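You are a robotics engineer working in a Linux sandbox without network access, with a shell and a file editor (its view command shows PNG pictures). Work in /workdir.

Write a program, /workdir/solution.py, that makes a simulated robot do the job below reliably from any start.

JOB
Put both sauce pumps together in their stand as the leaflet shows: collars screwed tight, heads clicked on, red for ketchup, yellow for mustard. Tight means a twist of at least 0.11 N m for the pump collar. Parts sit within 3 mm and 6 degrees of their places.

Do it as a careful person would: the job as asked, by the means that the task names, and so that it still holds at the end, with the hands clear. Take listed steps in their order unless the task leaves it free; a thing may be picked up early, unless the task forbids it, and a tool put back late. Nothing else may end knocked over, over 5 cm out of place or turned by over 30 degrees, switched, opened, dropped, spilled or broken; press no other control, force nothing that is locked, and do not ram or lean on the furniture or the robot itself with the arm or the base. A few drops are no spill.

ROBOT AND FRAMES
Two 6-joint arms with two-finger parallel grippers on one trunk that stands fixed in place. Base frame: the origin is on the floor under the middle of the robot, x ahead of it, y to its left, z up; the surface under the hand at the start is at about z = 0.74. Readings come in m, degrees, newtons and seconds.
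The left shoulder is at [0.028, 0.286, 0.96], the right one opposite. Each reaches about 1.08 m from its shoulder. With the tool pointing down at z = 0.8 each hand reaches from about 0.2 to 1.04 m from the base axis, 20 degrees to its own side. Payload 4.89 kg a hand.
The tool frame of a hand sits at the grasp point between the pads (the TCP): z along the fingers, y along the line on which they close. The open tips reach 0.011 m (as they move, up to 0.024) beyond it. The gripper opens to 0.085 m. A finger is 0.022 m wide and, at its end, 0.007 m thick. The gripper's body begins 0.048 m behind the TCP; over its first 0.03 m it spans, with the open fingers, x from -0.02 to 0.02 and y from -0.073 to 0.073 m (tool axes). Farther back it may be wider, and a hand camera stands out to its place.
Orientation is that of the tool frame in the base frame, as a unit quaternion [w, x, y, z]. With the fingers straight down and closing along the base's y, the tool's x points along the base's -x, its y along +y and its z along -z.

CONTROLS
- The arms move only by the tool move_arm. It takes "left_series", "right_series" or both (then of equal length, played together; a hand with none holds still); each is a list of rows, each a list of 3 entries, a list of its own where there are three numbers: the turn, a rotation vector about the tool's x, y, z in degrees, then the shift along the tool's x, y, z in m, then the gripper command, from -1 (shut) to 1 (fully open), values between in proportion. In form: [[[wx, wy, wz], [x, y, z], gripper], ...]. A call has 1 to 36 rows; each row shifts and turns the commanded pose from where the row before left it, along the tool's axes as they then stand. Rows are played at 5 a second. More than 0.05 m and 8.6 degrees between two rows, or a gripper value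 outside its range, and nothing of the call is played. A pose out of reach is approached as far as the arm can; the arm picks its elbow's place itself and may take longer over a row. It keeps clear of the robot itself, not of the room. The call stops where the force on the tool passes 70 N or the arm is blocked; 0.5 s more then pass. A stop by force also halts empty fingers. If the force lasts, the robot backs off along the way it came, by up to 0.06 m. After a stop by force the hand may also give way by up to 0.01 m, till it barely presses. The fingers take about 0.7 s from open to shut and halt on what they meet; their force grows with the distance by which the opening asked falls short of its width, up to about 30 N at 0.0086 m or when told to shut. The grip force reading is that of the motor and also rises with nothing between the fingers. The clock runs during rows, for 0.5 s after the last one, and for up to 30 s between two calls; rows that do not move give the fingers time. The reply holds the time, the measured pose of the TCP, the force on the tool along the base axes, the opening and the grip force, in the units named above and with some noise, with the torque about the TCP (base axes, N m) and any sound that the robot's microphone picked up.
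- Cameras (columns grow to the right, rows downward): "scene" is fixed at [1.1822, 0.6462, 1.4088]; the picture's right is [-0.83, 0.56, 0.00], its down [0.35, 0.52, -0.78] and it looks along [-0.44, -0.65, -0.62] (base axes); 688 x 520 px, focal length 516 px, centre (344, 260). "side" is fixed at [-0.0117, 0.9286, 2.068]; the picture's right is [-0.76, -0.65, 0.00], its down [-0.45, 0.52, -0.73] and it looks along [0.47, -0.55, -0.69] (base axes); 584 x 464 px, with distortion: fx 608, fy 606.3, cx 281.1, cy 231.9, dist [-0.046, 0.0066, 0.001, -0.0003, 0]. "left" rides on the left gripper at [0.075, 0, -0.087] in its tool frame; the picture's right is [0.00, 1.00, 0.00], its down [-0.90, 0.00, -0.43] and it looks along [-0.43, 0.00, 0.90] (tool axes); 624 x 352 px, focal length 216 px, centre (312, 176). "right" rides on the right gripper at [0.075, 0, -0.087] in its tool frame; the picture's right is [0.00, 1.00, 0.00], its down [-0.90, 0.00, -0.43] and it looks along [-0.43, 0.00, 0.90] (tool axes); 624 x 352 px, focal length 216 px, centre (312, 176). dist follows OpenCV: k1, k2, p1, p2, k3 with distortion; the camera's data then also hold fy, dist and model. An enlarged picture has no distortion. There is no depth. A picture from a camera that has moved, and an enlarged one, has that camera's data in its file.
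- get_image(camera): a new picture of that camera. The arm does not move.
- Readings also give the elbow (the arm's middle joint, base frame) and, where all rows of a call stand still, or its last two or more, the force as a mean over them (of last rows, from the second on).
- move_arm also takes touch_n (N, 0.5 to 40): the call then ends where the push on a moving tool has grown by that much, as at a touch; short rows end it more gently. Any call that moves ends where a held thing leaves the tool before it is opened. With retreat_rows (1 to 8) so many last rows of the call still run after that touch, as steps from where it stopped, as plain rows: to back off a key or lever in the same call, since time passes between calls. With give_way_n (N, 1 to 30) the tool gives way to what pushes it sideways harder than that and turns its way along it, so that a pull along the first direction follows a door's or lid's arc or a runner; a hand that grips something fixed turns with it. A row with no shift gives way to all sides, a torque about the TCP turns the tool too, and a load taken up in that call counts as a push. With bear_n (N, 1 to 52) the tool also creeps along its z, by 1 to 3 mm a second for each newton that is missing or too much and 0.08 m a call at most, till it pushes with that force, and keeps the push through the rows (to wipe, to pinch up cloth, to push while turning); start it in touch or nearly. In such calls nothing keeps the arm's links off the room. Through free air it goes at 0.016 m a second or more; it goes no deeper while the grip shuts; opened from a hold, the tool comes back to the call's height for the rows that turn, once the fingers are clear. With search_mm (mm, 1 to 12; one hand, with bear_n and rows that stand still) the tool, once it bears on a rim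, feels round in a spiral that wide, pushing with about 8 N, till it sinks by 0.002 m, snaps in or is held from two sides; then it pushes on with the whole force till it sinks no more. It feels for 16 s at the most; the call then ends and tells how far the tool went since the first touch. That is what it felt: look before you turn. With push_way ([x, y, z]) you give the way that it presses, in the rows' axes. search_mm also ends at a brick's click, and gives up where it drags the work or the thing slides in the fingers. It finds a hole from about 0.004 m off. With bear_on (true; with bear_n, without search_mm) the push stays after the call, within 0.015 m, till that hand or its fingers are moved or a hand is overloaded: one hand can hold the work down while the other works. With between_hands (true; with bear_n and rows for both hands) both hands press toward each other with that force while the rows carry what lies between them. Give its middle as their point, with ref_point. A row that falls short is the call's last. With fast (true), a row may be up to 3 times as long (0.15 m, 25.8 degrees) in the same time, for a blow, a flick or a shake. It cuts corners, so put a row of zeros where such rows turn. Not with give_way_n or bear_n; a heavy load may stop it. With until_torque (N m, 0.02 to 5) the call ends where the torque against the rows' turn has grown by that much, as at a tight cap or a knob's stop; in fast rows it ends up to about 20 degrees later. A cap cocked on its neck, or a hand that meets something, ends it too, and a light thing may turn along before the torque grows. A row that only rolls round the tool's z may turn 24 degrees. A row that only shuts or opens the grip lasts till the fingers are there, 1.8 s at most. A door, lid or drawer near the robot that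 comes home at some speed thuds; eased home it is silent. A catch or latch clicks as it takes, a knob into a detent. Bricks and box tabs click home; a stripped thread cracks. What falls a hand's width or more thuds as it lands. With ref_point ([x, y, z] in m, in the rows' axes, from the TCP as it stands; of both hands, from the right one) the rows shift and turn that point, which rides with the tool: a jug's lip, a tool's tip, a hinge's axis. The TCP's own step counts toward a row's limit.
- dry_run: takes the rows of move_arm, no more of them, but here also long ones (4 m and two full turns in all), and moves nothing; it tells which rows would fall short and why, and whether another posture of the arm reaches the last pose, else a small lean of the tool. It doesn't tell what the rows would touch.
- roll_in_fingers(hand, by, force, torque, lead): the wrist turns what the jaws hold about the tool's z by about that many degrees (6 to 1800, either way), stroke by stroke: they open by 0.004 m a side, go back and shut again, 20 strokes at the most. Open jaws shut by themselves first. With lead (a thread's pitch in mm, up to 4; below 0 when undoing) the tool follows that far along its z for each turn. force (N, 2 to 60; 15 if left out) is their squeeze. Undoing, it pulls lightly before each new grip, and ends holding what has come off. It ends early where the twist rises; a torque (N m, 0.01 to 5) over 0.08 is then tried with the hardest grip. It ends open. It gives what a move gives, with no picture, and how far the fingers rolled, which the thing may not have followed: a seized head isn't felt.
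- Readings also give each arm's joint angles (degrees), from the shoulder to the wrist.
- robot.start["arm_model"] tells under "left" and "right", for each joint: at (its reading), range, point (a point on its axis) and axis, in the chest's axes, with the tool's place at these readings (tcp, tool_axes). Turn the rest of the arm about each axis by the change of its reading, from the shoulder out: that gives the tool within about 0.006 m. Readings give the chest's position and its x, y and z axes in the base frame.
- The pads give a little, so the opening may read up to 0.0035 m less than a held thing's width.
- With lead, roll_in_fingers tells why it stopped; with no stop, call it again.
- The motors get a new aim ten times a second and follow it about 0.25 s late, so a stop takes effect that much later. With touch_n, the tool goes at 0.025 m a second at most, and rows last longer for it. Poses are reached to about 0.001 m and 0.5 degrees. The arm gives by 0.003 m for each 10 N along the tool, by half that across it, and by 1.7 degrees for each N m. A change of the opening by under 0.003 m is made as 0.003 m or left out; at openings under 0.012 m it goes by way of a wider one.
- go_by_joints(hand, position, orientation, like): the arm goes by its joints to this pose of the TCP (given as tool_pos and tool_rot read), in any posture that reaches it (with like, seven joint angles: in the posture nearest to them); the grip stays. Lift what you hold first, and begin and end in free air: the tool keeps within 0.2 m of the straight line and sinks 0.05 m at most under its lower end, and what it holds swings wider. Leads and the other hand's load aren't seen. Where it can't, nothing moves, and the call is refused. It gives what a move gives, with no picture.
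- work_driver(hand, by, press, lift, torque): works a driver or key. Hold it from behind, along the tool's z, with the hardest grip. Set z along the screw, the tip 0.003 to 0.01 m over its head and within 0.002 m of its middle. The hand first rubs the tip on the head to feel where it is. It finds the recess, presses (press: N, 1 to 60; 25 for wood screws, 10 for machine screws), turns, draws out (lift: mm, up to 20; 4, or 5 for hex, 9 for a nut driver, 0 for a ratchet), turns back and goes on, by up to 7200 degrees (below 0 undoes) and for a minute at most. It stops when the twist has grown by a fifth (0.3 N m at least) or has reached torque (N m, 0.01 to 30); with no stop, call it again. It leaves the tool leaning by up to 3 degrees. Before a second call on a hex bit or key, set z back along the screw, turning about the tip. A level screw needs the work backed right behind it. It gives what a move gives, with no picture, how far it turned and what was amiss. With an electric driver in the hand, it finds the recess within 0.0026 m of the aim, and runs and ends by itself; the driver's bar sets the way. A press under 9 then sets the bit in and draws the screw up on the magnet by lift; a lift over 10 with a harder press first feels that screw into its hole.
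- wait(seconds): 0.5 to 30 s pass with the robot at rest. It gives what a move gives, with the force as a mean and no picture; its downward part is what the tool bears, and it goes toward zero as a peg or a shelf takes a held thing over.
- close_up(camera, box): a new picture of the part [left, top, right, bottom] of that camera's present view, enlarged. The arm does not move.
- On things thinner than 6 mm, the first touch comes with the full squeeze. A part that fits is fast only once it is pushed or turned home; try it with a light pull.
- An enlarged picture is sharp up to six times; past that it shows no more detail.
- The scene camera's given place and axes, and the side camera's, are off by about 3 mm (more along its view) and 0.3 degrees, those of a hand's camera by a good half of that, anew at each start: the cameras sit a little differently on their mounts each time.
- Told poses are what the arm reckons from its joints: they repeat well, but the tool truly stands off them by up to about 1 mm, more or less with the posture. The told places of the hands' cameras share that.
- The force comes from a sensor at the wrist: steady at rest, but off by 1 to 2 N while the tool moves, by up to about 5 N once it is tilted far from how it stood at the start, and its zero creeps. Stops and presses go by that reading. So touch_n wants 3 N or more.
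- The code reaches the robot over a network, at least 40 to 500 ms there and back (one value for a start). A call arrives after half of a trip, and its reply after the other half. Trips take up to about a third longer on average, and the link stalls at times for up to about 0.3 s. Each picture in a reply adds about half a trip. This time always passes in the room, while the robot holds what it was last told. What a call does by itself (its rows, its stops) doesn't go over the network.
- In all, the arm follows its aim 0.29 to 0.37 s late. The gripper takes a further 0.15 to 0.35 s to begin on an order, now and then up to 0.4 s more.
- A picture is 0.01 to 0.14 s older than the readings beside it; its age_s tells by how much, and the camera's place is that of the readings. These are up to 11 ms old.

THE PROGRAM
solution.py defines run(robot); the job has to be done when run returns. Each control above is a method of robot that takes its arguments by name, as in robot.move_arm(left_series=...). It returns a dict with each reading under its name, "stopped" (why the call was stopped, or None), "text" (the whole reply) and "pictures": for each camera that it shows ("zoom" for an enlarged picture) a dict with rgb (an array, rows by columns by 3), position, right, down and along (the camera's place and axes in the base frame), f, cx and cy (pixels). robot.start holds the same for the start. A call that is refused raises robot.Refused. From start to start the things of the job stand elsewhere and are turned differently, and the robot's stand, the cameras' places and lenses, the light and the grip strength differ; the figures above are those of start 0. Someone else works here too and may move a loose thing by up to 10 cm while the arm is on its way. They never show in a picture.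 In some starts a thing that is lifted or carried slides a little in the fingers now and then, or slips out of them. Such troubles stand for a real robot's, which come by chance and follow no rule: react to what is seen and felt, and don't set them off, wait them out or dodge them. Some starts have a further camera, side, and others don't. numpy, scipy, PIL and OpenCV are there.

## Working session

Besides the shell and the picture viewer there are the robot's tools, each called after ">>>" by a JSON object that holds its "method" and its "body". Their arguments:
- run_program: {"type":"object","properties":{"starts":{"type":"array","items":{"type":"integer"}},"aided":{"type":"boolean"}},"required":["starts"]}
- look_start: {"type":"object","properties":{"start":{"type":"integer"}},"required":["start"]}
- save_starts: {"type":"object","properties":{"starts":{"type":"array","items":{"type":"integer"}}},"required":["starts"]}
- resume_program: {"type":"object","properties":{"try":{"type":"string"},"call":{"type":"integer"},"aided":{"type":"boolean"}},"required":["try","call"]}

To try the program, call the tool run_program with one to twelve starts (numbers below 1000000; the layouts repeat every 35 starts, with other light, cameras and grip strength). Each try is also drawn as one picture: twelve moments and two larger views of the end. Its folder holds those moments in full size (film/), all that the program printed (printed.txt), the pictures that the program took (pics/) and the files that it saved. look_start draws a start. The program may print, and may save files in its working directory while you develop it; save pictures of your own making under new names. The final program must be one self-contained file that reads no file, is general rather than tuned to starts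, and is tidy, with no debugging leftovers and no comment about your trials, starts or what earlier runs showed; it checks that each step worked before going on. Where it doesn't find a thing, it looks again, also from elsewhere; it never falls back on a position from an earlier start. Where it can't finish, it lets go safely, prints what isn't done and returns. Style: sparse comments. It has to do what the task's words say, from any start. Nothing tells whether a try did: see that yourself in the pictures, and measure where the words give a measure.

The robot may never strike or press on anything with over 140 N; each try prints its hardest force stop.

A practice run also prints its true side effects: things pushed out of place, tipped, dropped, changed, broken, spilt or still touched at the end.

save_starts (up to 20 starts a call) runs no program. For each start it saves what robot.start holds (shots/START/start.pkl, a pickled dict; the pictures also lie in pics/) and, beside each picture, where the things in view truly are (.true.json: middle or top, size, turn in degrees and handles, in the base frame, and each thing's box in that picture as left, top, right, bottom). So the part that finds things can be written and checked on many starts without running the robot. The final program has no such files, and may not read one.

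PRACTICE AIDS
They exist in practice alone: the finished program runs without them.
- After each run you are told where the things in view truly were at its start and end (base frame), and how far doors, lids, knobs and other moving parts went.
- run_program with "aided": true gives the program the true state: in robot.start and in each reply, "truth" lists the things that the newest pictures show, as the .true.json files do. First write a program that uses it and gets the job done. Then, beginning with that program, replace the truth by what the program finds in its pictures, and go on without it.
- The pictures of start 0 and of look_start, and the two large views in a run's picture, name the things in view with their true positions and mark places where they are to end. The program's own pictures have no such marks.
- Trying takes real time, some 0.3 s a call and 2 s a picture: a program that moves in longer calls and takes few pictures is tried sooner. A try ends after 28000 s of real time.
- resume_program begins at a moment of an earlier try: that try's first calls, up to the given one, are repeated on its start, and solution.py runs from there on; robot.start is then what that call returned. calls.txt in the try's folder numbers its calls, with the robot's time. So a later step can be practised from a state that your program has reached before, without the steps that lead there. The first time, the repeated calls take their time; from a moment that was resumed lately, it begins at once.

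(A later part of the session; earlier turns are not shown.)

```bash
cd /workdir; cat src/f_plan.py src/g_rig.py
```

```text
# ---------------------------------------------------------------- keeping clear

ROOM_SIDE = 0.8
FLOOR_CREDIT = 0.005    # the fingers may come this much nearer to a floor than to other things
BALL_AT = np.r_[0.3:1:5j, 2:3:10j, 3.33:5:6j, 5.33:6:3j]
BALL_RADII = np.interp(BALL_AT, (0, 2, 2.3, 2.9, 3, 5, 5.5), (0.065, 0.068, 0.05, 0.048, 0.056, 0.058, 0.045))
BALL_WEIGHTS = np.maximum(1 - np.abs(BALL_AT[:, None] - np.arange(7)), 0)


def arm_balls(hand, T):
    """The middles of balls that cover the arm at these tool poses."""
    corners = arm_at(hand, joints_for(hand, T)[0])[1]
    upper = corners[..., :2, :] + corners[..., 3:4, :] - corners[..., 2:3, :]
    return BALL_WEIGHTS @ np.concatenate([upper, corners[..., 1:, :]], -2)


def hand_solids(T, gap):
    return [(T @ solid.T, solid) for solid in gripper_boxes(gap) + [Tube(0, 42, -290, -145)]]


def arm_solids(hand, T, gap):
    return hand_solids(T, gap) + [(pose(p), Ball(r)) for p, r in zip(arm_balls(hand, T), BALL_RADII)]


@lru_cache(None)
def hand_skin(gap_mm, step):
    return np.vstack([box.skin(step if k < 8 else 1.7 * step) for k, box in enumerate(gripper_boxes(gap_mm * MM))])


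def skin(gap, step=0.006):
    return hand_skin(round(gap / MM), step)


def clearance(hand, poses, points, solids, side=ROOM_SIDE, floor=TABLE - FLOOR_CREDIT):
    """For each tool pose, how near the arm and some points that ride with the tool come to anything."""
    out = []
    for p, radii, limit in ((apply(poses, points), 0, 0.03), (arm_balls(hand, poses), BALL_RADII, 0.1)):
        room = np.minimum(p[..., 2] - floor, side - np.abs(p[..., 1]))
        out.append((np.minimum(distance(p, solids, limit), room) - radii).min(-1))
    return np.minimum(*out)


def sweep(T, way, steps):
    return np.array([shifted(T, way * s) for s in steps])


def joint_line(hand, A, B, step=0.045, turn=8.0):
    """Tool poses on the way from A to B that is straight in the joints, without A."""
    first, last = joints_for(hand, A)[0], joints_for(hand, B)[0]
    share = np.linspace(0, 1, 61)
    fine = arm_at(hand, first + np.outer(share, last - first))[0]
    turns = np.degrees(Rotation.from_matrix(np.swapaxes(fine[:-1, :3, :3], 1, 2) @ fine[1:, :3, :3]).magnitude())
    effort = np.r_[0, np.cumsum(np.maximum(np.linalg.norm(np.diff(fine[:, :3, 3], axis=0), axis=1) / step, turns / turn) + 1e-9)]
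    share = np.interp(np.linspace(0, effort[-1], int(effort[-1]) + 2)[1:], effort, share)
    return arm_at(hand, first + np.outer(share, last - first))[0]


def raised(hand, T, rise):
    """A pose higher by so much, drawn in toward the shoulder where it would be out of reach."""
    inward = unit((shoulder(hand) - T[:3, 3]) * (1, 1, 0))
    poses = sweep(shifted(T, UP * rise), inward, np.arange(0, 0.3, 0.01))
    within = np.flatnonzero(joints_for(hand, poses)[1] > 0)
    return poses[within[0]] if len(within) else None


def strain(hand, *poses):
    """A cost for poses near the ends of the joints' ranges; infinite beyond them."""
    margin = np.min([joints_for(hand, T)[1] for T in poses], 0)
    return np.where(margin > 0, np.maximum(1 - margin / 15, 0) ** 2 * 1.5, np.inf)


def travel(hand, A, B):
    return np.abs(joints_for(hand, A)[0] - joints_for(hand, B)[0]).max(-1) / 360


def cheapest(costs, extra, patience=60):
    """The best of some options, where each has a known cost and a further one that is slow to work out."""
    best, which, misses = np.inf, None, 0
    for k in np.argsort(costs):
        if not costs[k] < best - 0.05 or misses > patience:
            break
        total = costs[k] + extra(k)
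        misses += best < np.inf
        if total < best:
            best, which = total, k
    return best, which


# ---------------------------------------------------------------- grasps and seats

# Width, the stretch of the axis that may be held, the lowest that a finger may reach, the distance from the axis,
# the leans of the tool, and the step round the axis.
GRIPS = {
    'jar': [(4.6, 50, 85, 60, r, (0, 10, 20), 15) for r in (42.25, -42.25)],
    'cover': [(43, 10.5, 22, 11.5, 0, (0, 10, 20, 30), 15)],
    'barrel': [(39, 85, 94, 80, 0, (0, 15, 30, 45), 60), (28.6, 25, 84, 38, 0, (45, 55, 65, 75, 87), 15)],
    'ball': [(16, 4, 12, -3, 0, (0, 10, 20, 30), 15)],
    'spring': [(20, 20, 50, 21, 0, (0, 15, 30, 45, 55, 65, 75, 90), 15)],
    'plunger': [(10, 25, 78, 28, 0, (0, 15, 30, 45, 55, 65, 75, 85, 95), 15)],
    'collar': [(39, 1, 17, 1.5, 0, (0, 10, 20, 30, 45), 15)],
    'head': [(33.6, 12, 22, 1.5, 0, (0, 10, 20, 30, 45, 60, 75), 15)],
}
# In the leaflet's order: what a part goes onto, its height there, the height of the mouth that it enters,
# and the height that the fingers must stay above.
SEATS = {
    'jar': ('stand', 8, 50, 50), 'cover': ('jar', 79, 85, 85), 'barrel': ('cover', -63, 22, 22),
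    'ball': ('barrel', 5, 106, 106), 'spring': ('barrel', 23, 106, 106), 'plunger': ('barrel', 73, 106, 106),
    'collar': ('barrel', 100.5, 151, 94), 'head': ('plunger', 67, 78, 40),
}
HOVER, ABOVE_MOUTH, BACK_OFF = 0.07, 0.014, 0.06
# The holding hand takes the cover's boss and the barrel's hexagon together. Heights are over the cover's foot.
HOLD_LEAN, HOLD_HEIGHT, HOLD_BACK, HOLD_AWAY, HOLD_OPENING = 82, 0.0245, 0.0125, 0.08, 0.062
TURN_HEIGHT, TURN_OPENING = 0.0655, 0.05


def finger_low(G, width):
    """The height on a part that the fingers reach down to, for a tool pose in the part's frame."""
    return apply(G, np.array([(x, 0, fingertip(width)) for x in (-0.011, 0.011)]))[..., 2].min(-1)


def drop_for(kind, G, width):
    _, seat, _, ledge = SEATS[kind]
    return np.maximum((ledge + 1.5 - seat) * MM - finger_low(G, width), 0)


@lru_cache(None)
def grips_for(kind):
    """Ways to hold a part, but for the turn about its axis: the tool's pose, the width, a cost and the step."""
    out = {}
    for width, z0, z1, lowest_finger, radius, leans, step in GRIPS[kind]:
        zone = np.arange(z0 + 0.25, z1, 0.5)
        for lean in {sign * lean for lean in leans for sign in (1, -1)}:
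            c, s = np.cos(np.radians(lean)), np.sin(np.radians(lean))
            for reach in (0, 2, 4, 6, 9) if lean else (6,):
                for low in np.arange(lowest_finger, z1 - 4, 1.5 if z1 - z0 < 20 else 5):
                    height = low + reach * c + 11 * abs(s)
                    across, depth = (zone - height) * s, reach + (zone - height) * c
                    contact = 0.5 * np.sum((np.abs(across) < 9.5) & (depth > 1) & (depth < 30)) / min(z1 - z0, 18)
                    G = frame(np.array([radius, 0, height]) * MM, (0, s, -c), np.array([0, c, s]))
                    G = G @ pose(UP * (reach * MM - fingertip(width * MM)))
                    cost = 3 * (1 - min(contact, 1)) ** 2 + abs(lean) / 40 + drop_for(kind, G, width * MM) / 0.04
                    if contact > 0.35:
                        out[width, radius, lean, reach, low] = G, width * MM, cost - 0.01 * reach, step
    return list(out.values())


class Pump:
    def __init__(self, colour):
        self.colour, self.parts = colour, {}

    def seat(self, kind, height=None):
        """The upright pose at a height on the thing that this kind of part goes onto, turned as the spout should be."""
        base, seat = self.parts[SEATS[kind][0]], SEATS[kind][1] if height is None else height
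        point = at(base.T, WELLS[self.colour] * MM if kind == 'jar' else 0, 0, SEATS[kind][2] * MM)
        if kind == 'collar':
            point = at(base.T, z=0.106)
        level = base.T[2, 3] + seat * MM
        return frame((*point[:2], level), UP, -self.parts['stand'].T[:3, 1])

    def mouth(self, kind):
        if kind == 'collar':
            return shifted(self.seat(kind), at(self.parts['plunger'].T, z=0.078) - self.seat(kind)[:3, 3])
        return self.seat(kind, SEATS[kind][2])


class Hand:
    def __init__(self, name, T):
        self.name, self.aim, self.gap, self.grip = name, T, OPEN, 1.0
        self.held = self.hold = self.width = None
        self.bias, self.mount_error, self.calm = np.zeros(6), np.zeros(3), 1

    def ask(self, opening):
        self.gap, self.grip = opening, min(2 * opening / OPEN - 1, 1.0)

    def skin(self, step):
        points = [skin(self.gap, step)]
        if self.held:
            points += [apply(inverse(self.hold), solid.skin(step)) for solid in self.held.shape.solids]
        return np.vstack(points)


class Placing:
    """The tool's poses for putting a held part on a pump, with the part turned by so much from its seat."""

    def __init__(self, pump, kind, G, width, turn):
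        self.drop = drop_for(kind, G, width)
        self.final = shifted(pump.seat(kind), UP * self.drop) @ spin(turn) @ G
        self.entry = pump.mouth(kind) @ spin(turn) @ G
        self.hover = shifted(self.entry, UP * ABOVE_MOUTH)
        self.away = self.final @ pose(-UP * BACK_OFF)
        self.opening = 0.056 if kind == 'barrel' else width + 0.012


class Grasp:
    def __init__(self, hand, T, width, opening, lift):
        self.hand, self.T, self.width, self.opening = hand, T, width, opening
        self.hover, self.lifted = T @ pose(-UP * HOVER), shifted(T, UP * lift)


class Scene:
    """What is known to stand where, and plans for the arms among it."""

    def __init__(self, hands):
        self.hands, self.things = hands, []

    def obstacles(self, *without):
        out = []
        for thing in self.things:
            if thing not in without and all(thing is not hand.held for hand in self.hands.values()):
                solids = thing.solids()
                if thing.kind in FLAT[:3]:
                    solids[0] = shifted(solids[0][0], -UP * FLOOR_CREDIT), solids[0][1]
                out += solids
        return out

    def other(self, hand):
        return self.hands[OTHER[hand.name]]

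    def other_arm(self, hand):
        other = self.other(hand)
        return arm_solids(other.name, other.aim, other.gap) + (other.held.solids() if other.held else [])

    def route(self, hand, goal):
        """Tool poses on a free way to the goal, over the tops of the loose parts."""
        solids, points, name = self.obstacles() + self.other_arm(hand), hand.skin(0.012), hand.name
        ends = np.array([hand.aim, goal])
        slack = clearance(name, ends, points, solids, ROOM_SIDE + 0.03)

        @lru_cache(None)
        def free(i, j):
            poses = joint_line(name, stops[i], stops[j], 0.025, 6)
            off = np.linalg.norm(apply(poses, points[::40])[:, None] - apply(ends, points[::40]), axis=-1).max(-1)
            needed = np.minimum((slack + 0.1 * off).min(1) - 0.004, 0.015)
            return np.all(clearance(name, poses, points, solids, ROOM_SIDE + 0.03) > needed)

        stops = list(ends)
        if close(*ends, 0.04, 25) and free(0, 1):
            return [*joint_line(name, *ends), goal]
        lows = apply(ends, points)[..., 2].min(1)
        for extra in (0, 0.05, 0.11, 0.2):
            stops += [raised(name, T, max(TABLE + 0.135 - low, 0) + extra) for T, low in zip(ends, lows)]
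        rng = np.random.default_rng(1)
        middles = rng.uniform((-35, -15, 50, 80, 60, -90), (35, 25, 115, 150, 120, 90), (40, 6))
        stops += list(arm_at(name, middles)[0])
        ways = [(0, i, *via, j, 1) for i in range(2, 10, 2) for j in range(3, 10, 2) for via in [(), *zip(range(10, 50))]
                if stops[i] is not None and stops[j] is not None]
        joints = [None if T is None else joints_for(name, T)[0] for T in stops]
        ways.sort(key=lambda way: 60 * len(way) + sum(np.linalg.norm(joints[i] - joints[j]) for i, j in zip(way, way[1:])))
        for way in ways:
            legs = list(zip(way, way[1:]))
            if all(free(*leg) for leg in legs[::-1]):
                legs = [(stops[i], stops[j]) for i, j in legs if not close(stops[i], stops[j], 1e-4, 0.01)]
                return [T for A, B in legs for T in (*joint_line(name, A, B), B)]
        raise Trouble(f'the {name} arm has no free way')

    def placing(self, hand, part, G, width, pump):
        """The best way to put a part, held like this, on a pump, and its cost."""
        name, kind, solids = hand.name, part.kind, self.obstacles(part)
        turns = np.r_[0, np.arange(0, 360, 15) - bearing(pump.seat(kind)[:3, :3] @ G[:3, 1])]
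        every = Placing(pump, kind, G, width, turns)
        costs = strain(name, every.final, every.hover, every.away) + np.abs(joints_for(name, every.final)[0][:, 5]) / 300
        costs += np.r_[0, np.full(24, 3)] if kind == 'head' else np.r_[np.inf, np.zeros(24)]
        if hand.held:
            costs += travel(name, hand.aim, every.hover) * (8 if close(hand.aim, every.hover[0], 0.12, 360) else 0.5)
        neighbours = self.obstacles(part, *pump.parts.values())

        def crowding(k):
            way = Placing(pump, kind, G, width, turns[k])
            wide = clearance(name, np.array([way.final, way.hover, way.away]), skin(way.opening, 0.012), neighbours).min()
            tight = min(clearance(name, np.array([way.final, way.entry, way.hover]), skin(width), solids).min(),
                        clearance(name, sweep(way.final, -way.final[:3, 2], (0, 0.02, BACK_OFF)), skin(way.opening), solids).min())
            return np.inf if tight < 0.0003 or wide < 0.005 else max(1 - wide / 0.02, 0)

        cost, k = cheapest(costs, crowding, 6)
        return cost, None if k is None else Placing(pump, kind, G, width, turns[k])

    def grasp(self, part, hands, onward, lift=0.05, refused=()):
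        """The best grasp of a part and its cost, given what it costs to go on from a way of holding it."""
        grips, solids = grips_for(part.kind), self.obstacles(part)
        upright = part.axis[2] > 0.998
        first = bearing(part.T[:3, :3].T @ (EX if upright else UP))
        options = [(i, turn + (first if step < 60 else 0)) for i, (*_, step) in enumerate(grips) for turn in range(0, 360, step)]
        index, turns = (np.array(column) for column in zip(*options))
        poses = part.T @ spin(turns) @ np.array([grip[0] for grip in grips])[index]
        widths, costs = (np.array([grip[k] for grip in grips])[index] for k in (1, 2))
        costs = costs + angle(poses[:, :3, 2], -UP) / 60 + 10 * np.maximum(angle(poses[:, :3, 2], -UP) / 50 - 1, 0)
        floors = [thing.solids()[0] for thing in self.things if thing.kind in FLAT[:3]]
        for width in set(widths):
            some = np.flatnonzero((widths == width) & (costs < 12))
            corners = apply(poses[some], np.vstack([skin(width, 1), skin(width + 0.008, 1)[:64]]))
            ok = corners[..., 2].min(1) > TABLE + 0.0013
            if ok.any():
                ok[ok] = distance(corners[ok], floors, 0.002).min(1) > 0.0013
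            if ok.any():
                ok[ok] = distance(corners[ok], solids, 0.002).min(1) > 0
            costs[some[~ok]] = np.inf
        keep = np.flatnonzero(costs < 12)
        options = [(hand, k) for hand in hands for k in keep]
        totals = [costs[keep] + strain(hand.name, poses[keep], poses[keep] @ pose(-UP * HOVER), shifted(poses[keep], UP * lift))
                  + 0.8 * np.clip(0.5 - 4 * SIDE[hand.name] * part.T[1, 3], 0, 3)
                  + travel(hand.name, hand.aim, poses[keep] @ pose(-UP * HOVER)) * (1 if len(hands) > 1 else 6) for hand in hands]
        further, found = {}, {}

        def crowding(n):
            hand, k = options[n]
            T, width, key = poses[k], widths[k], (hand.name, index[k], turns[k] if part.kind == 'head' else 0)
            if further.get(key) == np.inf or any(close(T, R, 0.01, 12) for R in refused):
                return np.inf
            if distance(apply(T, skin(width + 0.002)), part.solids()).min() < -0.0005:
                return np.inf
            way_in, best = sweep(T, -T[:3, 2], (0, 0.01, 0.022, 0.035, 0.05, HOVER)), np.inf
            for spare in (0.016, 0.008):
                if distance(apply(way_in, skin(width + spare)), part.solids()).min() > 0.002:
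                    room = clearance(hand.name, way_in, skin(width + spare), solids).min()
                    cost = 2.5 * max(1 - room / 0.006, 0) + (0.5 if spare < 0.01 else 0)
                    if room > 0 and cost < best:
                        best, found[n] = cost, Grasp(hand, T, width, width + spare, lift)
                    if best < 0.5:
                        break
            if best == np.inf or clearance(hand.name, sweep(T, UP, np.linspace(0, lift, 5)), skin(width), solids).min() < 0:
                return np.inf
            if key not in further:
                further[key] = onward(hand, inverse(part.T) @ T, width)
            return best + further[key]

        cost, n = cheapest(np.concatenate(totals), crowding)
        return cost, found.get(n)

    def viewpoint(self, hand, points, reach, heights, wish, avoid=(), screens=()):
        """A free pose from which the hand's camera sees the points, from about that far and at one of these elevations."""
        target, solids, name = points.mean(0), self.obstacles(), hand.name
        way, height, side, roll = (g.ravel() for g in np.meshgrid(np.arange(0, 360, 20), heights, (-0.6, 0, 0.6), np.arange(0, 360, 30)))
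        back = heading(way) * np.cos(np.radians(height))[:, None] + np.outer(np.sin(np.radians(height)), UP)
        in_camera = frame(np.zeros(3), np.c_[side, np.full(len(side), -0.3), np.ones(len(side))], EX)
        poses = frame(target + reach * back, -back, heading(way + 90)) @ spin(roll) @ inverse(MOUNT @ in_camera)
        costs = strain(name, poses) + 2 * travel(name, hand.aim, poses) + angle(poses[:, :3, 2], -UP) / 90 + wish(back)
        tall = [t for t in self.things if t.kind in ('leaflet', 'jar', 'barrel', 'cover') and t is not self.other(hand).held]
        shade = solids_of(tall) + list(screens)
        around_it = solids + self.other_arm(hand)

        @lru_cache(None)
        def unseen(*eye):
            return np.mean(blocked(points, np.array(eye), shade, 0.001))

        def trouble(k):
            hidden = unseen(*at(poses[k] @ MOUNT).round(4))
            if hidden > 0.7 or clearance(name, poses[k], hand.skin(0.012), around_it) < 0.025:
                return np.inf
            return 4 * hidden if clearance(name, poses[k], hand.skin(0.02), avoid) > 0.029 else np.inf

        _, k = cheapest(costs, trouble, 150)
        if k is None:
            raise Trouble(f'the {name} camera has no view')
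        return poses[k]



    def wrench(self, pump):
        """Which hand holds the barrel from the side and where, and the poses for a stroke of the other on the collar."""
        axis, ways = pump.parts['cover'].T[:3, 3], np.arange(0, 360, 10)
        level = heading(ways) * np.sin(np.radians(HOLD_LEAN)) - UP * np.cos(np.radians(HOLD_LEAN))
        holds = frame(axis + UP * HOLD_HEIGHT - level * HOLD_BACK, level, -UP)
        options = [(hand, T) for hand in self.hands.values() for T in holds]
        costs = [strain(hand.name, T, T @ pose(-UP * HOLD_AWAY)) + travel(hand.name, hand.aim, T) for hand, T in options]
        solids, strokes = self.obstacles(*(part for kind, part in pump.parts.items() if kind != 'stand')), {}

        def crowding(k):
            holder, hold = options[k]
            room = clearance(holder.name, sweep(hold, -hold[:3, 2], (0, 0.04, HOLD_AWAY)), skin(HOLD_OPENING), solids).min()
            if room < 0.003:
                return np.inf
            name = OTHER[holder.name]
            middle = frame(axis + UP * TURN_HEIGHT, -UP, -EX)
            rolls = middle @ spin(SIDE[name] * joints_for(name, middle)[0][5] + np.arange(-160, 161, 8))
            arm = arm_solids(holder.name, hold, 0.044)
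            free = np.isfinite(strain(name, rolls, shifted(rolls, UP * HOVER)))
            for poses in (rolls, shifted(rolls, UP * HOVER)):
                free &= clearance(name, poses, skin(TURN_OPENING, 0.012), solids + arm[8:]) > 0.012
            stroke = max(np.split(np.arange(len(free)), np.flatnonzero(~free)), key=len)[1:32]
            strokes[k] = rolls[stroke]
            return np.inf if len(stroke) < 9 else 2 * max(1 - room / 0.02, 0) + 20 / len(stroke) - 0.64

        _, k = cheapest(np.array(costs), crowding)
        if k is None:
            raise Trouble('no room for two hands at the pump')
        return *options[k], strokes[k]


# ---------------------------------------------------------------- the robot

class Rig(Scene):
    """Moves the arms and takes pictures, and keeps track of both."""

    def __init__(self, robot):
        views = {name: View(robot.start['pictures'][name], np.zeros(3), OPEN) for name in SIDE}
        super().__init__({name: Hand(name, view.tool) for name, view in views.items()})
        self.robot, self.reading, self.lenses = robot, robot.start, views
        for hand in self.hands.values():
            self.compare(hand, hand.aim)

    def read(self, hand, what):
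        return np.array(self.reading[f'{hand.name}_{what}'], float)

    def tool(self, hand):
        """The tool's pose as last read, in the frame that its camera's pictures are in."""
        turn = Rotation.from_rotvec(hand.bias[3:], degrees=True) * Rotation.from_quat(np.roll(self.read(hand, 'tool_rot'), -1))
        return pose(self.read(hand, 'tool_pos') + hand.bias[:3], turn.as_rotvec(degrees=True))

    def compare(self, hand, pictured):
        T = self.tool(hand)
        hand.bias = hand.bias + np.r_[pictured[:3, 3] - T[:3, 3], T[:3, :3] @ turn_between(T, pictured)]

    def take(self, reading, moved=()):
        """Rows go on from the commanded pose, which isn't told: it is reckoned from the rows and the readings."""
        self.reading = reading
        for hand in self.hands.values():
            now, hand.gap = self.tool(hand), float(self.read(hand, 'finger_gap'))
            upset = reading['stopped'] or not close(now, hand.aim, 0.0025, 1.5)
            if upset or hand in moved:
                hand.calm = 0 if upset else hand.calm + 1
                share = 1 / np.clip(hand.calm, 1, 4)
                hand.aim = shifted(hand.aim @ pose(turn=turn_between(hand.aim, now) * share), (now - hand.aim)[:3, 3] * share)
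            if hand.held:
                hand.held.T = now @ inverse(hand.hold)

    def play(self, paths, **options):
        """Moves the tools through their poses, and tells whether that went without a stop."""
        count = max(map(len, paths.values()))
        for first in range(0, count, 36):
            series, moved = {}, []
            for hand, poses in paths.items():
                poses = [hand.aim] + [poses[min(k, len(poses) - 1)] for k in range(first, min(count, first + 36))]
                series[hand.name + '_series'] = [
                    [turn_between(A, B).round(4).tolist(), (inverse(A) @ B)[:3, 3].round(6).tolist(), float(hand.grip)]
                    for A, B in zip(poses, poses[1:])]
                moved += [hand] * any(not close(hand.aim, T, 1e-6, 1e-4) for T in poses)
                hand.aim = poses[-1]
            wanted = {hand: hand.aim for hand in paths}
            try:
                self.take(self.robot.move_arm(**series, **options), moved)
            except self.robot.Refused as refusal:
                self.take(self.robot.wait(seconds=0.5))
                raise Trouble(f'a move was refused: {refusal}')
            debug('play', self, paths, options)
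            if self.reading['stopped'] or any(not close(hand.aim, T, 0.004, 2) for hand, T in wanted.items()):
                return False
        return True

    def fingers(self, hand, opening):
        hand.ask(opening)
        self.play({hand: [hand.aim]})

    def creep(self, hand, *legs, touch=5):
        """Goes to each pose in turn, in steps of the given length, until the tool meets something."""
        poses = [hand.aim]
        for goal, step in legs:
            poses += line(poses[-1], goal, step, 3)
        return self.play({hand: poses[1:]}, touch_n=touch)

    def go(self, hand, goal, opening=None):
        """Takes a free way to the goal."""
        self.make_room(hand, goal)
        if opening is not None:
            hand.ask(opening)
        try:
            way = self.route(hand, goal)
        except Trouble:
            self.park(self.other(hand))
            way = self.route(hand, goal)
        if not self.play({hand: way}):
            raise Trouble(f'the {hand.name} arm was stopped on its way')

    def make_room(self, hand, *poses):
        if clearance(hand.name, np.array(poses), hand.skin(0.012), self.other_arm(hand), np.inf, -np.inf).min() < 0.015:
            self.park(self.other(hand))

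    def park(self, hand):
        goal = frame((0.5, 0.42 * SIDE[hand.name], 1.06), -UP, -EX)
        if not close(hand.aim, goal, 0.01, 5) and not self.play({hand: self.route(hand, goal)}):
            raise Trouble(f'the {hand.name} arm was stopped on its way')

    def pixels(self, hand, points):
        local, lens = apply(inverse(self.tool(hand) @ MOUNT), points), self.lenses[hand.name]
        return np.clip(lens.centre + lens.f * local[:, :2] / np.maximum(local[:, 2:], 0.02), 0, lens.size)

    def enlarge(self, hand, middle, share):
        """A new picture of that share of the hand camera's width, round a pixel."""
        size = self.lenses[hand.name].size
        half = np.clip(share, 1 / 6, 1) * size / 2
        middle = np.clip(middle, half, size - half)
        box = np.rint(np.r_[middle - half, middle + half]).astype(int).tolist()
        picture = self.robot.close_up(camera=hand.name, box=box)['pictures']['zoom']
        self.compare(hand, View.camera(picture) @ inverse(MOUNT))
        return picture

    def view(self, hand, picture):
        view = View(picture, hand.mount_error, hand.gap)
        view.hand += hand_solids(self.other(hand).aim, self.other(hand).gap)
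        debug('view', self, hand, view)
        return view

    def look(self, hand, points):
        uv = self.pixels(hand, points)
        share = 1.1 * (np.ptp(uv, axis=0) / self.lenses[hand.name].size).max()
        return self.view(hand, self.enlarge(hand, (uv.min(0) + uv.max(0)) / 2, share))

    def calibrate(self):
        """Finds how each camera sits on its hand, from the open fingers."""
        self.play({hand: line(hand.aim, shifted(hand.aim, UP * (1.05 - hand.aim[2, 3]))) for hand in self.hands.values()})
        for hand in self.hands.values():
            picture = self.enlarge(hand, self.lenses[hand.name].size * (0.5, 0.676), 0.5)
            error, score = mount_error(picture, hand.gap)
            hand.mount_error = error * (score > 0.25)
            debug('note', f'{hand.name} mount {error * 1000} {score:.2f}')

    def scan(self, shift=np.zeros(3)):
        """Pictures of the whole table from above; both arms sweep toward the left."""
        def spot(hand, k):
            side = SIDE[hand.name]
            k = k if side > 0 else 7 - k
            T = frame(np.zeros(3), -UP + EX * 0.25 * (k % 2), -side * EY)
            return shifted(T, shift + ((0.69, 0.87)[k % 2], side * (0.08 * k - 0.03), 1.135) - at(T @ MOUNT))

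        hands, views = list(self.hands.values()), []
        for hand in hands[::-1]:
            self.go(hand, spot(hand, 0), None if hand.held else OPEN)
        for k in range(8):
            if k and not self.play({hand: line(hand.aim, spot(hand, k)) for hand in hands}):
                raise Trouble('the arms were stopped over the table')
            for hand in hands:
                column = self.pixels(hand, np.array([(0.8, hand.aim[1, 3], TABLE)]))[0, 0]
                views.append(self.view(hand, self.enlarge(hand, (column, 0), 0.564)))
                views[-1].hand += hand.held.solids() if hand.held else []
        return views
```

```bash
cd /workdir; cat src/h_job.py; cat dev/debug.py dev/build.py
```

```text
# ---------------------------------------------------------------- the job

class Missing(Trouble):
    """A thing is not where it was thought to be."""


SEARCH_ORDER = ('left board', 'right board', 'stand', 'leaflet', 'jar', 'cover', 'head', 'barrel', 'collar', 'plunger', 'spring', 'ball')
LANDMARKS = {'jar': 'stand', 'cover': 'jar', 'barrel': 'cover', 'ball': 'barrel', 'spring': 'barrel', 'plunger': 'barrel',
             'collar': 'barrel', 'head': 'cover'}
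PITCH, TIGHT, TIGHT_HEIGHT = 0.003, 0.18, 94.5


def body(thing):
    return np.vstack([apply(thing.T, solid.skin(0.02)) for solid in thing.shape.solids])


def holds(gap, width):
    return max(0.45 * width, width - 0.007) < gap < width + 0.007


class Job(Rig):
    def __init__(self, robot):
        super().__init__(robot)
        self.pumps = [Pump(colour) for colour in WELLS]
        self.mistaken, self.refused = [], []

    def loose(self, kind):
        taken = [part for pump in self.pumps for part in pump.parts.values()] + [hand.held for hand in self.hands.values()]
        return [thing for thing in self.things if thing.kind == kind and thing not in taken]

    def others(self, *without):
        return solids_of([thing for thing in self.things if thing not in without])

    def survey(self, shift=np.zeros(3)):
        """Finds everything that is neither held nor on a pump."""
        search = Search(self.scan(shift), (0.44, -0.64), (1.12, 0.64))
        built = [part for pump in self.pumps for kind, part in pump.parts.items() if kind != 'stand']
        held, known = [hand.held for hand in self.hands.values() if hand.held], []

        def credible(thing):
            return not any(kind == thing.kind and np.linalg.norm(thing.middle - place) < 0.008 for kind, place in self.mistaken)

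        for kind in SEARCH_ORDER:
            count = 1 if kind in FLAT else 2 - sum(part.kind == kind for part in built + held)
            found = search.find(kind, count, known, credible) if count else []
            known += found
            if kind == 'stand':
                if not found:
                    raise Missing('the stand is not to be seen')
                self.set_stand(found[0], built)
                known += built
                for part in built:
                    search.explain(part)
        self.things = known + held
        debug('survey', self, search.views)

    def set_stand(self, stand, built):
        former = self.pumps[0].parts.get('stand')
        stand.T = frame((*stand.T[:2, 3], TABLE), UP, stand.T[:3, 0])
        if former and not close(former.T, stand.T, 0.006, 3):
            for part in built:
                part.T = stand.T @ inverse(former.T) @ part.T
        for pump in self.pumps:
            pump.parts['stand'] = stand

    def choose(self, pump, kind):
        """A head by its colour; else the part from the board on which that head began."""
        parts = [part for part in self.loose(kind) if kind != 'head' or part.colour == pump.colour]
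        if not parts:
            raise Missing(f'no {kind} is to be seen')
        heads = {head.colour: head.middle for head in self.loose('head')}
        return min(parts, key=lambda part: sum(np.linalg.norm(part.middle - place) * (1 if colour == pump.colour else -1)
                                               for colour, place in heads.items()))

    # ------------------------------------------------------------ picking up

    def inspect(self, hand, part):
        """Measures a loose part, and what is next to it, from close by."""
        points = body(part)
        view = self.look(hand, points + 0.012 * unit(points - part.middle))
        trial, others = Thing(part.kind, part.T), self.others(part)
        spread = freedom((0.003, 0.003, 0.001), (1, 1, 5) if part.axis[2] > 0.999 else 4)
        refit(fit(trial, [view], spread, others, 600), [view], spread, others, trial.axis[2] < 0.7)
        score = judge(trial, [view], others)
        debug('fit', self, 'inspect', [view], trial, part.T, others, score)
        if score < 0.25 or trial.colour != part.colour:
            self.mistaken.append((part.kind, part.middle))
            raise Missing(f'the {part.kind} is not where it was')
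        for floor in (TABLE, BOARD_TOP):
            if abs(lowest(trial) - floor) < 0.0025:
                ray = trial.middle - view.eye
                trial.T = shifted(trial.T, ray * (floor - lowest(trial)) / min(ray[2], -0.5 * np.linalg.norm(ray)))
        part.T = trial.T
        for thing in self.things:
            if thing is not part and distance(points, thing.solids()).min() < 0.02:
                trial = fit(Thing(thing.kind, thing.T), [view], freedom((0.002, 0.002, 0), 0), self.others(thing))
                thing.T = trial.T if trial.score > 0.4 and trial.seen > 0.05 else thing.T

    def pick(self, part, onward, prepare, lift=0.05):
        """Takes a part in a way that suits what comes next, and returns the hand that has it."""
        both, hand = list(self.hands.values()), None
        for looks_taken in range(5):
            grasp = hand and self.grasp(part, [hand], onward, lift, self.refused)[1]
            grasp = grasp or self.grasp(part, both, onward, lift, self.refused)[1]
            if grasp is None:
                return None
            if grasp.hand is hand and close(hand.aim, grasp.hover, 0.012 * looks_taken, 10 * looks_taken):
                break
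            hand = grasp.hand
            debug('grasp', self, part, grasp)
            prepare(grasp)
            self.make_room(hand, grasp.T, grasp.lifted)
            self.go(hand, grasp.hover, grasp.opening)
            self.inspect(hand, part)
        else:
            raise Trouble(f'the {part.kind} does not keep still')
        hand.ask(grasp.opening)
        self.play({hand: line(hand.aim, grasp.hover, 0.01, 4) + [grasp.hover] * 2})
        self.creep(hand, (grasp.T @ pose(-UP * 0.008), 0.005), (grasp.T, 0.002))
        if close(self.tool(hand), grasp.T, 0.003, 2):
            if self.reading['stopped']:
                self.play({hand: [shifted(hand.aim, UP * 0.001)]})
            self.fingers(hand, 0)
            debug('note', f'shut {hand.gap * 1000:.1f} for {grasp.width * 1000:.1f}')
            if holds(hand.gap, grasp.width):
                hand.held, hand.hold, hand.width = part, inverse(part.T) @ grasp.T, grasp.width
                self.creep(hand, (shifted(hand.aim, UP * lift), 0.005), touch=12)
                if self.reading['stopped'] and holds(hand.gap, hand.width):
                    self.creep(hand, (grasp.T, 0.003))
                else:
                    self.check_hold(hand)
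                    return hand
            hand.held, part.T = None, grasp.T @ inverse(hand.hold) if hand.held else part.T
            self.fingers(hand, grasp.opening)
        self.refused.append(grasp.T)
        self.play({hand: line(hand.aim, hand.aim @ pose(-UP * HOVER), 0.01)})
        raise Trouble(f'the {part.kind} could not be taken')

    def check_hold(self, hand):
        if not holds(hand.gap, hand.width):
            kind = hand.held.kind
            self.things.remove(hand.held)
            hand.held = None
            raise Missing(f'the {kind} has slipped out')

    # ------------------------------------------------------------ putting on

    def post_watcher(self, hand, pump, kind, way, width, *poses):
        """Brings the other hand's camera to where it sees the mouth from the side, square to this hand's view."""
        watcher, mouth = self.other(hand), pump.mouth(kind)[:3, 3]
        points = mouth + np.vstack([around(0.012, z) for z in (0.002, 0.02)])
        own = unit(at(way.hover @ MOUNT) - mouth)
        poses = (*poses, shifted(way.hover, UP * 0.05), way.hover, way.final, way.away)
        avoid = [solid for T in poses for solid in arm_solids(hand.name, T, OPEN)]
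        goal = self.viewpoint(watcher, points, 0.27, (25, 38), lambda back: 3 * (back @ own) ** 2, avoid, hand_solids(way.hover, width))
        if not close(watcher.aim, goal, 0.01, 3):
            self.go(watcher, goal, OPEN)

    def observe(self, hand, pump, part):
        """Pictures of a part at its pump from both hands, made to agree on where the pump stands."""
        landmark, mouth = pump.parts[LANDMARKS[part.kind]], pump.mouth(part.kind)[:3, 3]
        points = body(landmark)
        near = (np.linalg.norm((points - mouth)[:, :2], axis=1) < 0.055) & (points[:, 2] > points[:, 2].max() - 0.025)
        points = np.vstack([body(part), points[near]])
        own, side = self.look(hand, points), self.look(self.other(hand), points)
        others, before = self.others(landmark), landmark.T
        turn = {'barrel': 5, 'stand': 0.3}.get(landmark.kind, 0)
        fit(landmark, [own], freedom((0.002, 0.002, 0), (0, 0, turn)), others, 400)
        debug('fit', self, 'landmark', [own], landmark, before, others)
        twin = fit(Thing(landmark.kind, landmark.T), [side], freedom(0.002, 0), others, 800)
        debug('fit', self, 'twin', [side], twin, landmark.T, others)
        if min(landmark.score, twin.score) < 0.2:
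            landmark.T = before
            raise Missing(f'the {landmark.kind} is not where it was')
        side.eye = side.eye + (landmark.T - twin.T)[:3, 3]
        if part.kind in ('collar', 'head'):
            plunger = pump.parts['plunger']
            before = plunger.T
            trial = fit(Thing('plunger', plunger.T), [own, side], freedom((0.0015, 0.0015, 0), (1, 1, 0)), self.others(plunger))
            plunger.T = trial.T if trial.score > 0.3 and trial.seen > 0.05 else plunger.T
            debug('fit', self, 'stem', [own, side], trial, before, self.others(plunger))
        return [own, side]

    def measure(self, part, views):
        """Fits a part near its expected pose, or, failing that, farther from it. Returns how well it was seen."""
        others, best = self.others(part), None
        for shift, turn in ((0.0015, 2), (0.005, 8)):
            spread = freedom(shift, 0 if part.kind == 'ball' else turn)
            trial = refit(fit(Thing(part.kind, part.T), views, spread, others, 1500), views, spread * 0.5, others, False)
            best = trial if best is None or trial.score > best.score + 0.03 else best
        debug('fit', self, 'part', views, best, part.T, others)
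        part.T = best.T if best.score > 0.25 else part.T
        return best.score

    def align(self, hand, pump):
        """Brings the held part over its mouth, by what both cameras show."""
        part = hand.held
        way = self.placing(hand, part, hand.hold, hand.width, pump)[1]
        for _ in range(4):
            if way is None:
                break
            self.post_watcher(hand, pump, part.kind, way, hand.width)
            if not close(hand.aim, way.hover, 0.02, 10):
                self.go(hand, shifted(way.hover, UP * 0.025))
            arrived = self.creep(hand, (way.hover, 0.005), (way.hover, 1))
            self.check_hold(hand)
            views = self.observe(hand, pump, part)
            if self.measure(part, views) < 0.25:
                raise Trouble(f'the {part.kind} is not to be seen in the fingers')
            hand.hold = inverse(part.T) @ views[0].tool
            way = self.placing(hand, part, hand.hold, hand.width, pump)[1]
            if arrived and way and close(hand.aim, way.hover, 0.003, 2.5):
                return way
        raise Trouble(f'the {part.kind} cannot be lined up as it is held')

    def lower(self, hand, way):
        """Lowers the held part through its mouth, and tells whether it got to its seat."""
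        legs = [(way.hover, 0.001), (way.hover, 1), (shifted(way.entry, UP * 0.004), 0.004)]
        depth, head = (way.entry - way.final)[2, 3], hand.held.kind == 'head'
        if depth > 0.02:
            legs += [(shifted(way.entry, -UP * 0.004), 0.0015), (shifted(way.final, UP * 0.006), 0.004)]
        legs = [leg for leg in legs if leg[0][2, 3] > way.final[2, 3]]
        self.creep(hand, *legs, (shifted(way.final, -UP * 0.0012 * (way.drop == 0)), 0.0015))
        self.check_hold(hand)
        short = (self.tool(hand) - way.final)[2, 3]
        debug('note', f'lowered: short {short * 1000:.1f} of depth {depth * 1000:.1f}, drop {way.drop * 1000:.1f}')
        if head and short < depth - 0.0005:
            self.creep(hand, (shifted(way.final, -UP * 0.016), 0.0015), touch=24)
            return True
        return short < 0.002

    def release(self, hand, way):
        self.fingers(hand, way.opening)
        hand.held = None
        self.play({hand: line(hand.aim, hand.aim @ pose(-UP * 0.02), 0.005) + line(hand.aim @ pose(-UP * 0.02), way.away, 0.02) + [way.away]})

    def seated(self, hand, pump, part, height=None):
        """Looks whether a part sits at its place."""
        views = self.observe(hand, pump, part)
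        seat = pump.seat(part.kind, height)
        score, off = self.measure(part, views), (part.T - seat)[:3, 3]
        debug('note', f'seated: score {score:.2f} off {off * 1000} tilt {angle(part.axis, UP):.1f} yaw {wrap(bearing(part.T[:3, 0]) - bearing(seat[:3, 0])):.1f}')
        if score < 0.25:
            raise Missing(f'the {part.kind} is not to be seen on the pump')
        askew = part.kind == 'head' and angle(part.T[:3, 0], seat[:3, 0]) > 3.5
        if abs(off[2]) > 0.002 or np.linalg.norm(off[:2]) > 0.003 or angle(part.axis, UP) > 4 or askew:
            return False
        part.T = frame((*part.T[:2, 3], seat[2, 3]), part.axis if part.kind == 'plunger' else UP, part.T[:3, 0])
        return True

    def put_on(self, pump, kind):
        hand = next((hand for hand in self.hands.values() if hand.held), None)
        if hand is None:
            part = self.choose(pump, kind)

            def prepare(grasp):
                way = self.placing(grasp.hand, part, inverse(part.T) @ grasp.T, grasp.width, pump)[1]
                self.post_watcher(grasp.hand, pump, kind, way, grasp.width, grasp.hover, grasp.T)

            hand = self.pick(part, lambda hand, G, width: self.placing(hand, part, G, width, pump)[0], prepare)
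            if hand is None:
                raise Trouble(f'the {kind} cannot be taken as it lies')
        part, way = hand.held, self.align(hand, pump)
        if not self.lower(hand, way):
            self.play({hand: line(hand.aim, way.hover, 0.005)})
            raise Trouble(f'the {kind} caught on its way down')
        self.release(hand, way)
        if kind in ('ball', 'spring'):
            part.T = pump.seat(kind)
        elif not self.seated(hand, pump, part):
            raise Trouble(f'the {kind} does not sit right')
        pump.parts[kind] = part
        self.mistaken, self.refused = [], []

    # ------------------------------------------------------------ the collar

    def steady(self, holder, hold, pump):
        """Takes hold of the barrel from the side, so that it cannot turn with the collar."""
        jar, cover = pump.parts['jar'], pump.parts['cover']
        self.go(holder, hold @ pose(-UP * HOLD_AWAY), HOLD_OPENING)
        view, across = self.look(holder, np.vstack([body(cover), body(pump.parts['collar'])])), hold[:3, 1]
        trial = fit(Thing('cover', cover.T), [view], freedom((0.001, 0.002, 0.001), 0, hold[:3, :3]), self.others(cover), 600)
        debug('fit', self, 'hold', [view], trial, cover.T, self.others(cover))
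        if trial.score < 0.2:
            raise Missing('the pump is not where it was')
        hold = shifted(hold, across * (across @ (trial.T - cover.T)[:3, 3]))
        if not self.creep(holder, (hold, 0.005)):
            raise Trouble('the holding hand met something')
        self.fingers(holder, 0)
        debug('note', f'holder gap {holder.gap * 1000:.1f}')
        if not holds(holder.gap, 0.044):
            raise Trouble('the holding hand has no hold')

    def twist(self, hand):
        return self.read(hand, 'ft_torque')[2]

    def screw(self, turner, stroke):
        """Turns the collar stroke by stroke until it is tight; returns the twist reached and the angle turned."""
        total = 0
        while total < 1500:
            self.play({turner: [turner.aim] * 2})
            idle = self.twist(turner)
            self.fingers(turner, 0)
            if not holds(turner.gap, 0.039):
                raise Trouble('the turning hand has no hold')
            used, steps = 0, len(stroke) - 1
            rows = [turner.aim @ pose(UP * PITCH * k * 8 / 360, UP * 8 * k) for k in range(1, steps + 1)]
            if self.play({turner: rows}, until_torque=0.08):
                used = 8 * steps
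            else:
                used = np.argmin([np.linalg.norm(turn_between(T, turner.aim)) for T in stroke]) * 8
            twist = abs(self.twist(turner) - idle)
            while self.reading['stopped'] or twist > 0.06 and used < 8 * steps + 12:
                step = 3 if twist > 0.1 else 8
                self.play({turner: [turner.aim @ pose(UP * PITCH * step / 360, UP * step)] * 3})
                used, twist = used + step, abs(self.twist(turner) - idle)
                debug('note', f'twist {twist:.3f} at {total + used:.0f}')
                if twist >= TIGHT:
                    break
            total += used
            self.fingers(turner, TURN_OPENING)
            if twist >= TIGHT:
                break
            self.play({turner: [*stroke[::-2], stroke[0], stroke[0]]})
        return twist, total

    def tighten(self, pump):
        collar = pump.parts['collar']
        holder, hold, stroke = self.wrench(pump)
        turner = self.other(holder)
        debug('note', f'holder {holder.name} way {bearing(hold[:3, 2]):.0f} stroke {len(stroke) * 8 - 8}')
        if clearance(turner.name, turner.aim, turner.skin(0.012), arm_solids(holder.name, hold, OPEN)) < 0.02:
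            self.park(turner)
        self.steady(holder, hold, pump)
        self.go(turner, shifted(stroke[0], UP * HOVER), TURN_OPENING)
        view, before = self.look(turner, np.vstack([body(collar), body(pump.parts['plunger'])[-8:]])), collar.T
        fit(collar, [view], freedom((0.002, 0.002, 0), 0), self.others(collar), 400)
        debug('fit', self, 'turn', [view], collar, before, self.others(collar))
        stroke = shifted(stroke, (collar.T - stroke[0])[:3, 3] * (1, 1, 0))
        if not self.creep(turner, (shifted(stroke[0], UP * HOVER), 0.002), (stroke[0], 0.005)):
            raise Trouble('the turning hand met something')
        twist, total = self.screw(turner, stroke)
        debug('note', f'screwed {total:.0f} to {twist:.3f}')
        self.play({turner: line(turner.aim, shifted(turner.aim, UP * HOVER), 0.01)})
        self.fingers(holder, HOLD_OPENING)
        self.play({holder: line(holder.aim, holder.aim @ pose(-UP * HOLD_AWAY), 0.01)})
        collar.T = pump.seat('collar', TIGHT_HEIGHT)
        if twist < TIGHT:
            raise Trouble('the collar does not get tight')

    # ------------------------------------------------------------ the whole

    def persist(self, step, *arguments):
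        """Does a step, and after a mishap does it again, with a new look round where something is missing."""
        look_round = False
        for attempt in range(6):
            try:
                if look_round:
                    self.survey()
                return step(*arguments)
            except Trouble as trouble:
                print(f'{trouble}; trying again')
                look_round = isinstance(trouble, Missing)
                debug('trouble', self, trouble)
        raise Trouble('too many mishaps')

    def work(self):
        self.calibrate()
        self.persist(self.survey)
        for kind in SEATS:
            for pump in self.pumps:
                debug('note', f'=== {kind} {pump.colour}')
                self.persist(self.put_on, pump, kind)
                if kind == 'collar':
                    self.persist(self.tighten, pump)
        for hand in self.hands.values():
            self.park(hand)


def run(robot):
    job = Job(robot)
    try:
        job.work()
    except Trouble as trouble:
        print('Not done:', trouble)


import os, pickle, time, traceback
np.set_printoptions(precision=1, suppress=True, linewidth=200, sign=' ')
_D = {'n': 0, 'truth': [], 'log': open('log.txt', 'w'), 'pics': 0, 't0': time.process_time()}
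_N = {'sauce jar': 'jar', 'steel jar cover': 'cover', 'pump barrel': 'barrel', 'valve ball': 'ball', 'pump spring': 'spring', 'pump plunger': 'plunger',
      'pump collar': 'collar', 'red pump head': 'head', 'yellow pump head': 'head', 'sauce pump stand': 'stand'}


def _log(*a):
    print(*a, file=_D['log'], flush=True)


def _err(thing):
    c = thing.middle if thing.kind != 'head' else at(thing.T, 0.0155, 0, 0.011)
    tr = [t for t in _D['truth'] if _N.get(t['name']) == thing.kind]
    if not tr:
        return ''
    t = min(tr, key=lambda t: np.linalg.norm(c - t['centre']))
    return f" TRUE err {(c - t['centre']) * 1000} tilt {t['tilt']}"


def _overlay(view, things, others):
    im = np.ascontiguousarray(view.rgb.astype(np.uint8))
    for t in things:
        for u, v in contour(t, view, others)[1]:
            cv2.circle(im, (int(round(u)), int(round(v))), 1, (255, 0, 255), -1)
    return im


def _save(name, im):
    os.makedirs('ov', exist_ok=True)
    _D['n'] += 1
    cv2.imwrite(f"ov/{_D['n']:03d}_{name}.jpg", im[..., ::-1], [cv2.IMWRITE_JPEG_QUALITY, 88])
    return _D['n']


def debug(what, *a):
    if what == 'start':
        robot = a[0]
        class Spy:
            Refused = robot.Refused
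            start = robot.start
            def __getattr__(self, name):
                def call(**k):
                    r = getattr(robot, name)(**k)
                    _D['calls'] = _D.get('calls', 0) + 1
                    if r.get('truth'):
                        _D['truth'] = r['truth'] + [t for t in _D['truth'] if name == 'close_up' and _D.get('last') == 'close_up' and not any(
                            o['name'] == t['name'] and np.linalg.norm(np.subtract(o['centre'], t['centre'])) < 0.004 for o in r['truth'])]
                    _D['last'] = name
                    return r
                return call
        return Spy()
    if what == 'note':
        _log(' ', a[0])
        if a[0].startswith('==='):
            _log(f"   call {_D.get('calls')} cpu {time.process_time() - _D['t0']:.0f}")
            if len(a) > 1:
                job = a[1]
                os.makedirs('state', exist_ok=True)
                pickle.dump({'things': [(t.kind, t.T, t.colour) for t in job.things],
                             'pumps': [{k: job.things.index(p) for k, p in q.parts.items()} for q in job.pumps],
                             'hands': {n: {k: v for k, v in vars(h).items() if k != 'held'} for n, h in job.hands.items()}}, open(f"state/{_D.get('calls')}.pkl", 'wb'))
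    elif what == 'play':
        job, paths, options = a
        r = job.reading
        extra = [l for l in r['text'].split('\n') if l and not l.startswith(('left_', 'right_', 'chest', 'time_s', 'left joints', 'right joints', 'stopped'))]
        if r['stopped'] or extra or any(not close(job.tool(h), P[-1], 0.0025, 1.5) and len(P) <= 36 for h, P in paths.items()):
            h = next(iter(paths))
            _log(f"    [{_D.get('calls')} t{r['time_s']}] {h.name} at {job.tool(h)[:3, 3] * 1000} F {job.read(h, 'force')} gap {h.gap * 1000:.1f} {options} {(r['stopped'] or '')[:95]} {extra}")
    elif what == 'view':
        a[2].call = _D.get('calls')
        a[2].name = a[1].name
    elif what == 'fit':
        job, tag, views, thing, before, others, *score = a
        n = _save(f'{tag}_{thing.kind}', np.hstack([_overlay(v, [thing], others) for v in views]))
        os.makedirs('fits', exist_ok=True)
        pickle.dump({'tag': tag, 'kind': thing.kind, 'T': thing.T, 'before': before, 'things': [(t.kind, t.T, t.colour) for t in job.things], 'truth': _D['truth'],
                     'views': [(v.call, v.name, v.eye, job.hands[v.name].gap, job.hands[v.name].mount_error) for v in views]}, open(f'fits/{n:03d}.pkl', 'wb'))
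        old = Thing(thing.kind, before)
        _log(f"    #{n} {tag} {thing.kind} s{thing.score:.2f} seen {thing.seen:.2f}" + (f' judged {score[0]:.2f}' if score else '') +
             f" moved {(thing.middle - old.middle) * 1000} {angle(thing.axis, old.axis):.1f}d tilt {angle(thing.axis, UP):.1f}" + _err(thing))
    elif what == 'survey':
        job, views = a
        ims = [cv2.resize(_overlay(v, job.things, job.others()), None, fx=0.6, fy=0.6, interpolation=cv2.INTER_AREA) for v in views]
        n = _save('survey', np.vstack([np.hstack(ims[i:i + 4]) for i in range(0, 16, 4)]))
        _log(f'  #{n} survey ' + '; '.join(f'{t.kind[:6]} {t.score:.2f}' + (f' t{angle(t.axis, UP):.0f}' if t.axis[2] < 0.998 else '') for t in job.things))
    elif what == 'grasp':
        job, part, g = a
        G = inverse(part.T) @ g.T
        _log(f"    grasp {g.hand.name} {part.kind} at {part.middle * 1000} tilt {angle(part.axis, UP):.0f} lean {angle(g.T[:3, 2], -UP):.0f}/{angle(G[:3, 2], -UP):.0f} low {finger_low(G, g.width) * 1000:.1f} open {g.opening * 1000:.0f}")
    elif what == 'trouble':
        _log(f"  TROUBLE [{_D.get('calls')} t{a[0].reading['time_s']}] {type(a[1]).__name__}: {a[1]}")
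import glob,re,sys,py_compile
src=''.join(open(f).read().rstrip('\n')+'\n\n\n' if i else open(f).read().rstrip('\n')+'\n\n\n' for i,f in enumerate(sorted(glob.glob('/workdir/src/[a-y]_*.py'))))
src=re.sub(r'\n{4,}','\n\n\n',src).rstrip('\n')+'\n'
if 'final' in sys.argv:
    src=''.join(l for l in src.splitlines(True) if not re.match(r'\s*(debug\(|self\.tried)',l))
else:
    src=src.replace('job = Job(robot)',"job = Job(debug('start', robot))").replace("debug('note', f'=== {kind} {pump.colour}')","debug('note', f'=== {kind} {pump.colour}', self)")
    src+=open('/workdir/dev/debug.py').read()
    for a in sys.argv[1:]: src+='\n'+open(a).read()
open('/workdir/solution.py','w').write(src); py_compile.compile('/workdir/solution.py',doraise=True); print(len(src.splitlines()),'lines')
```

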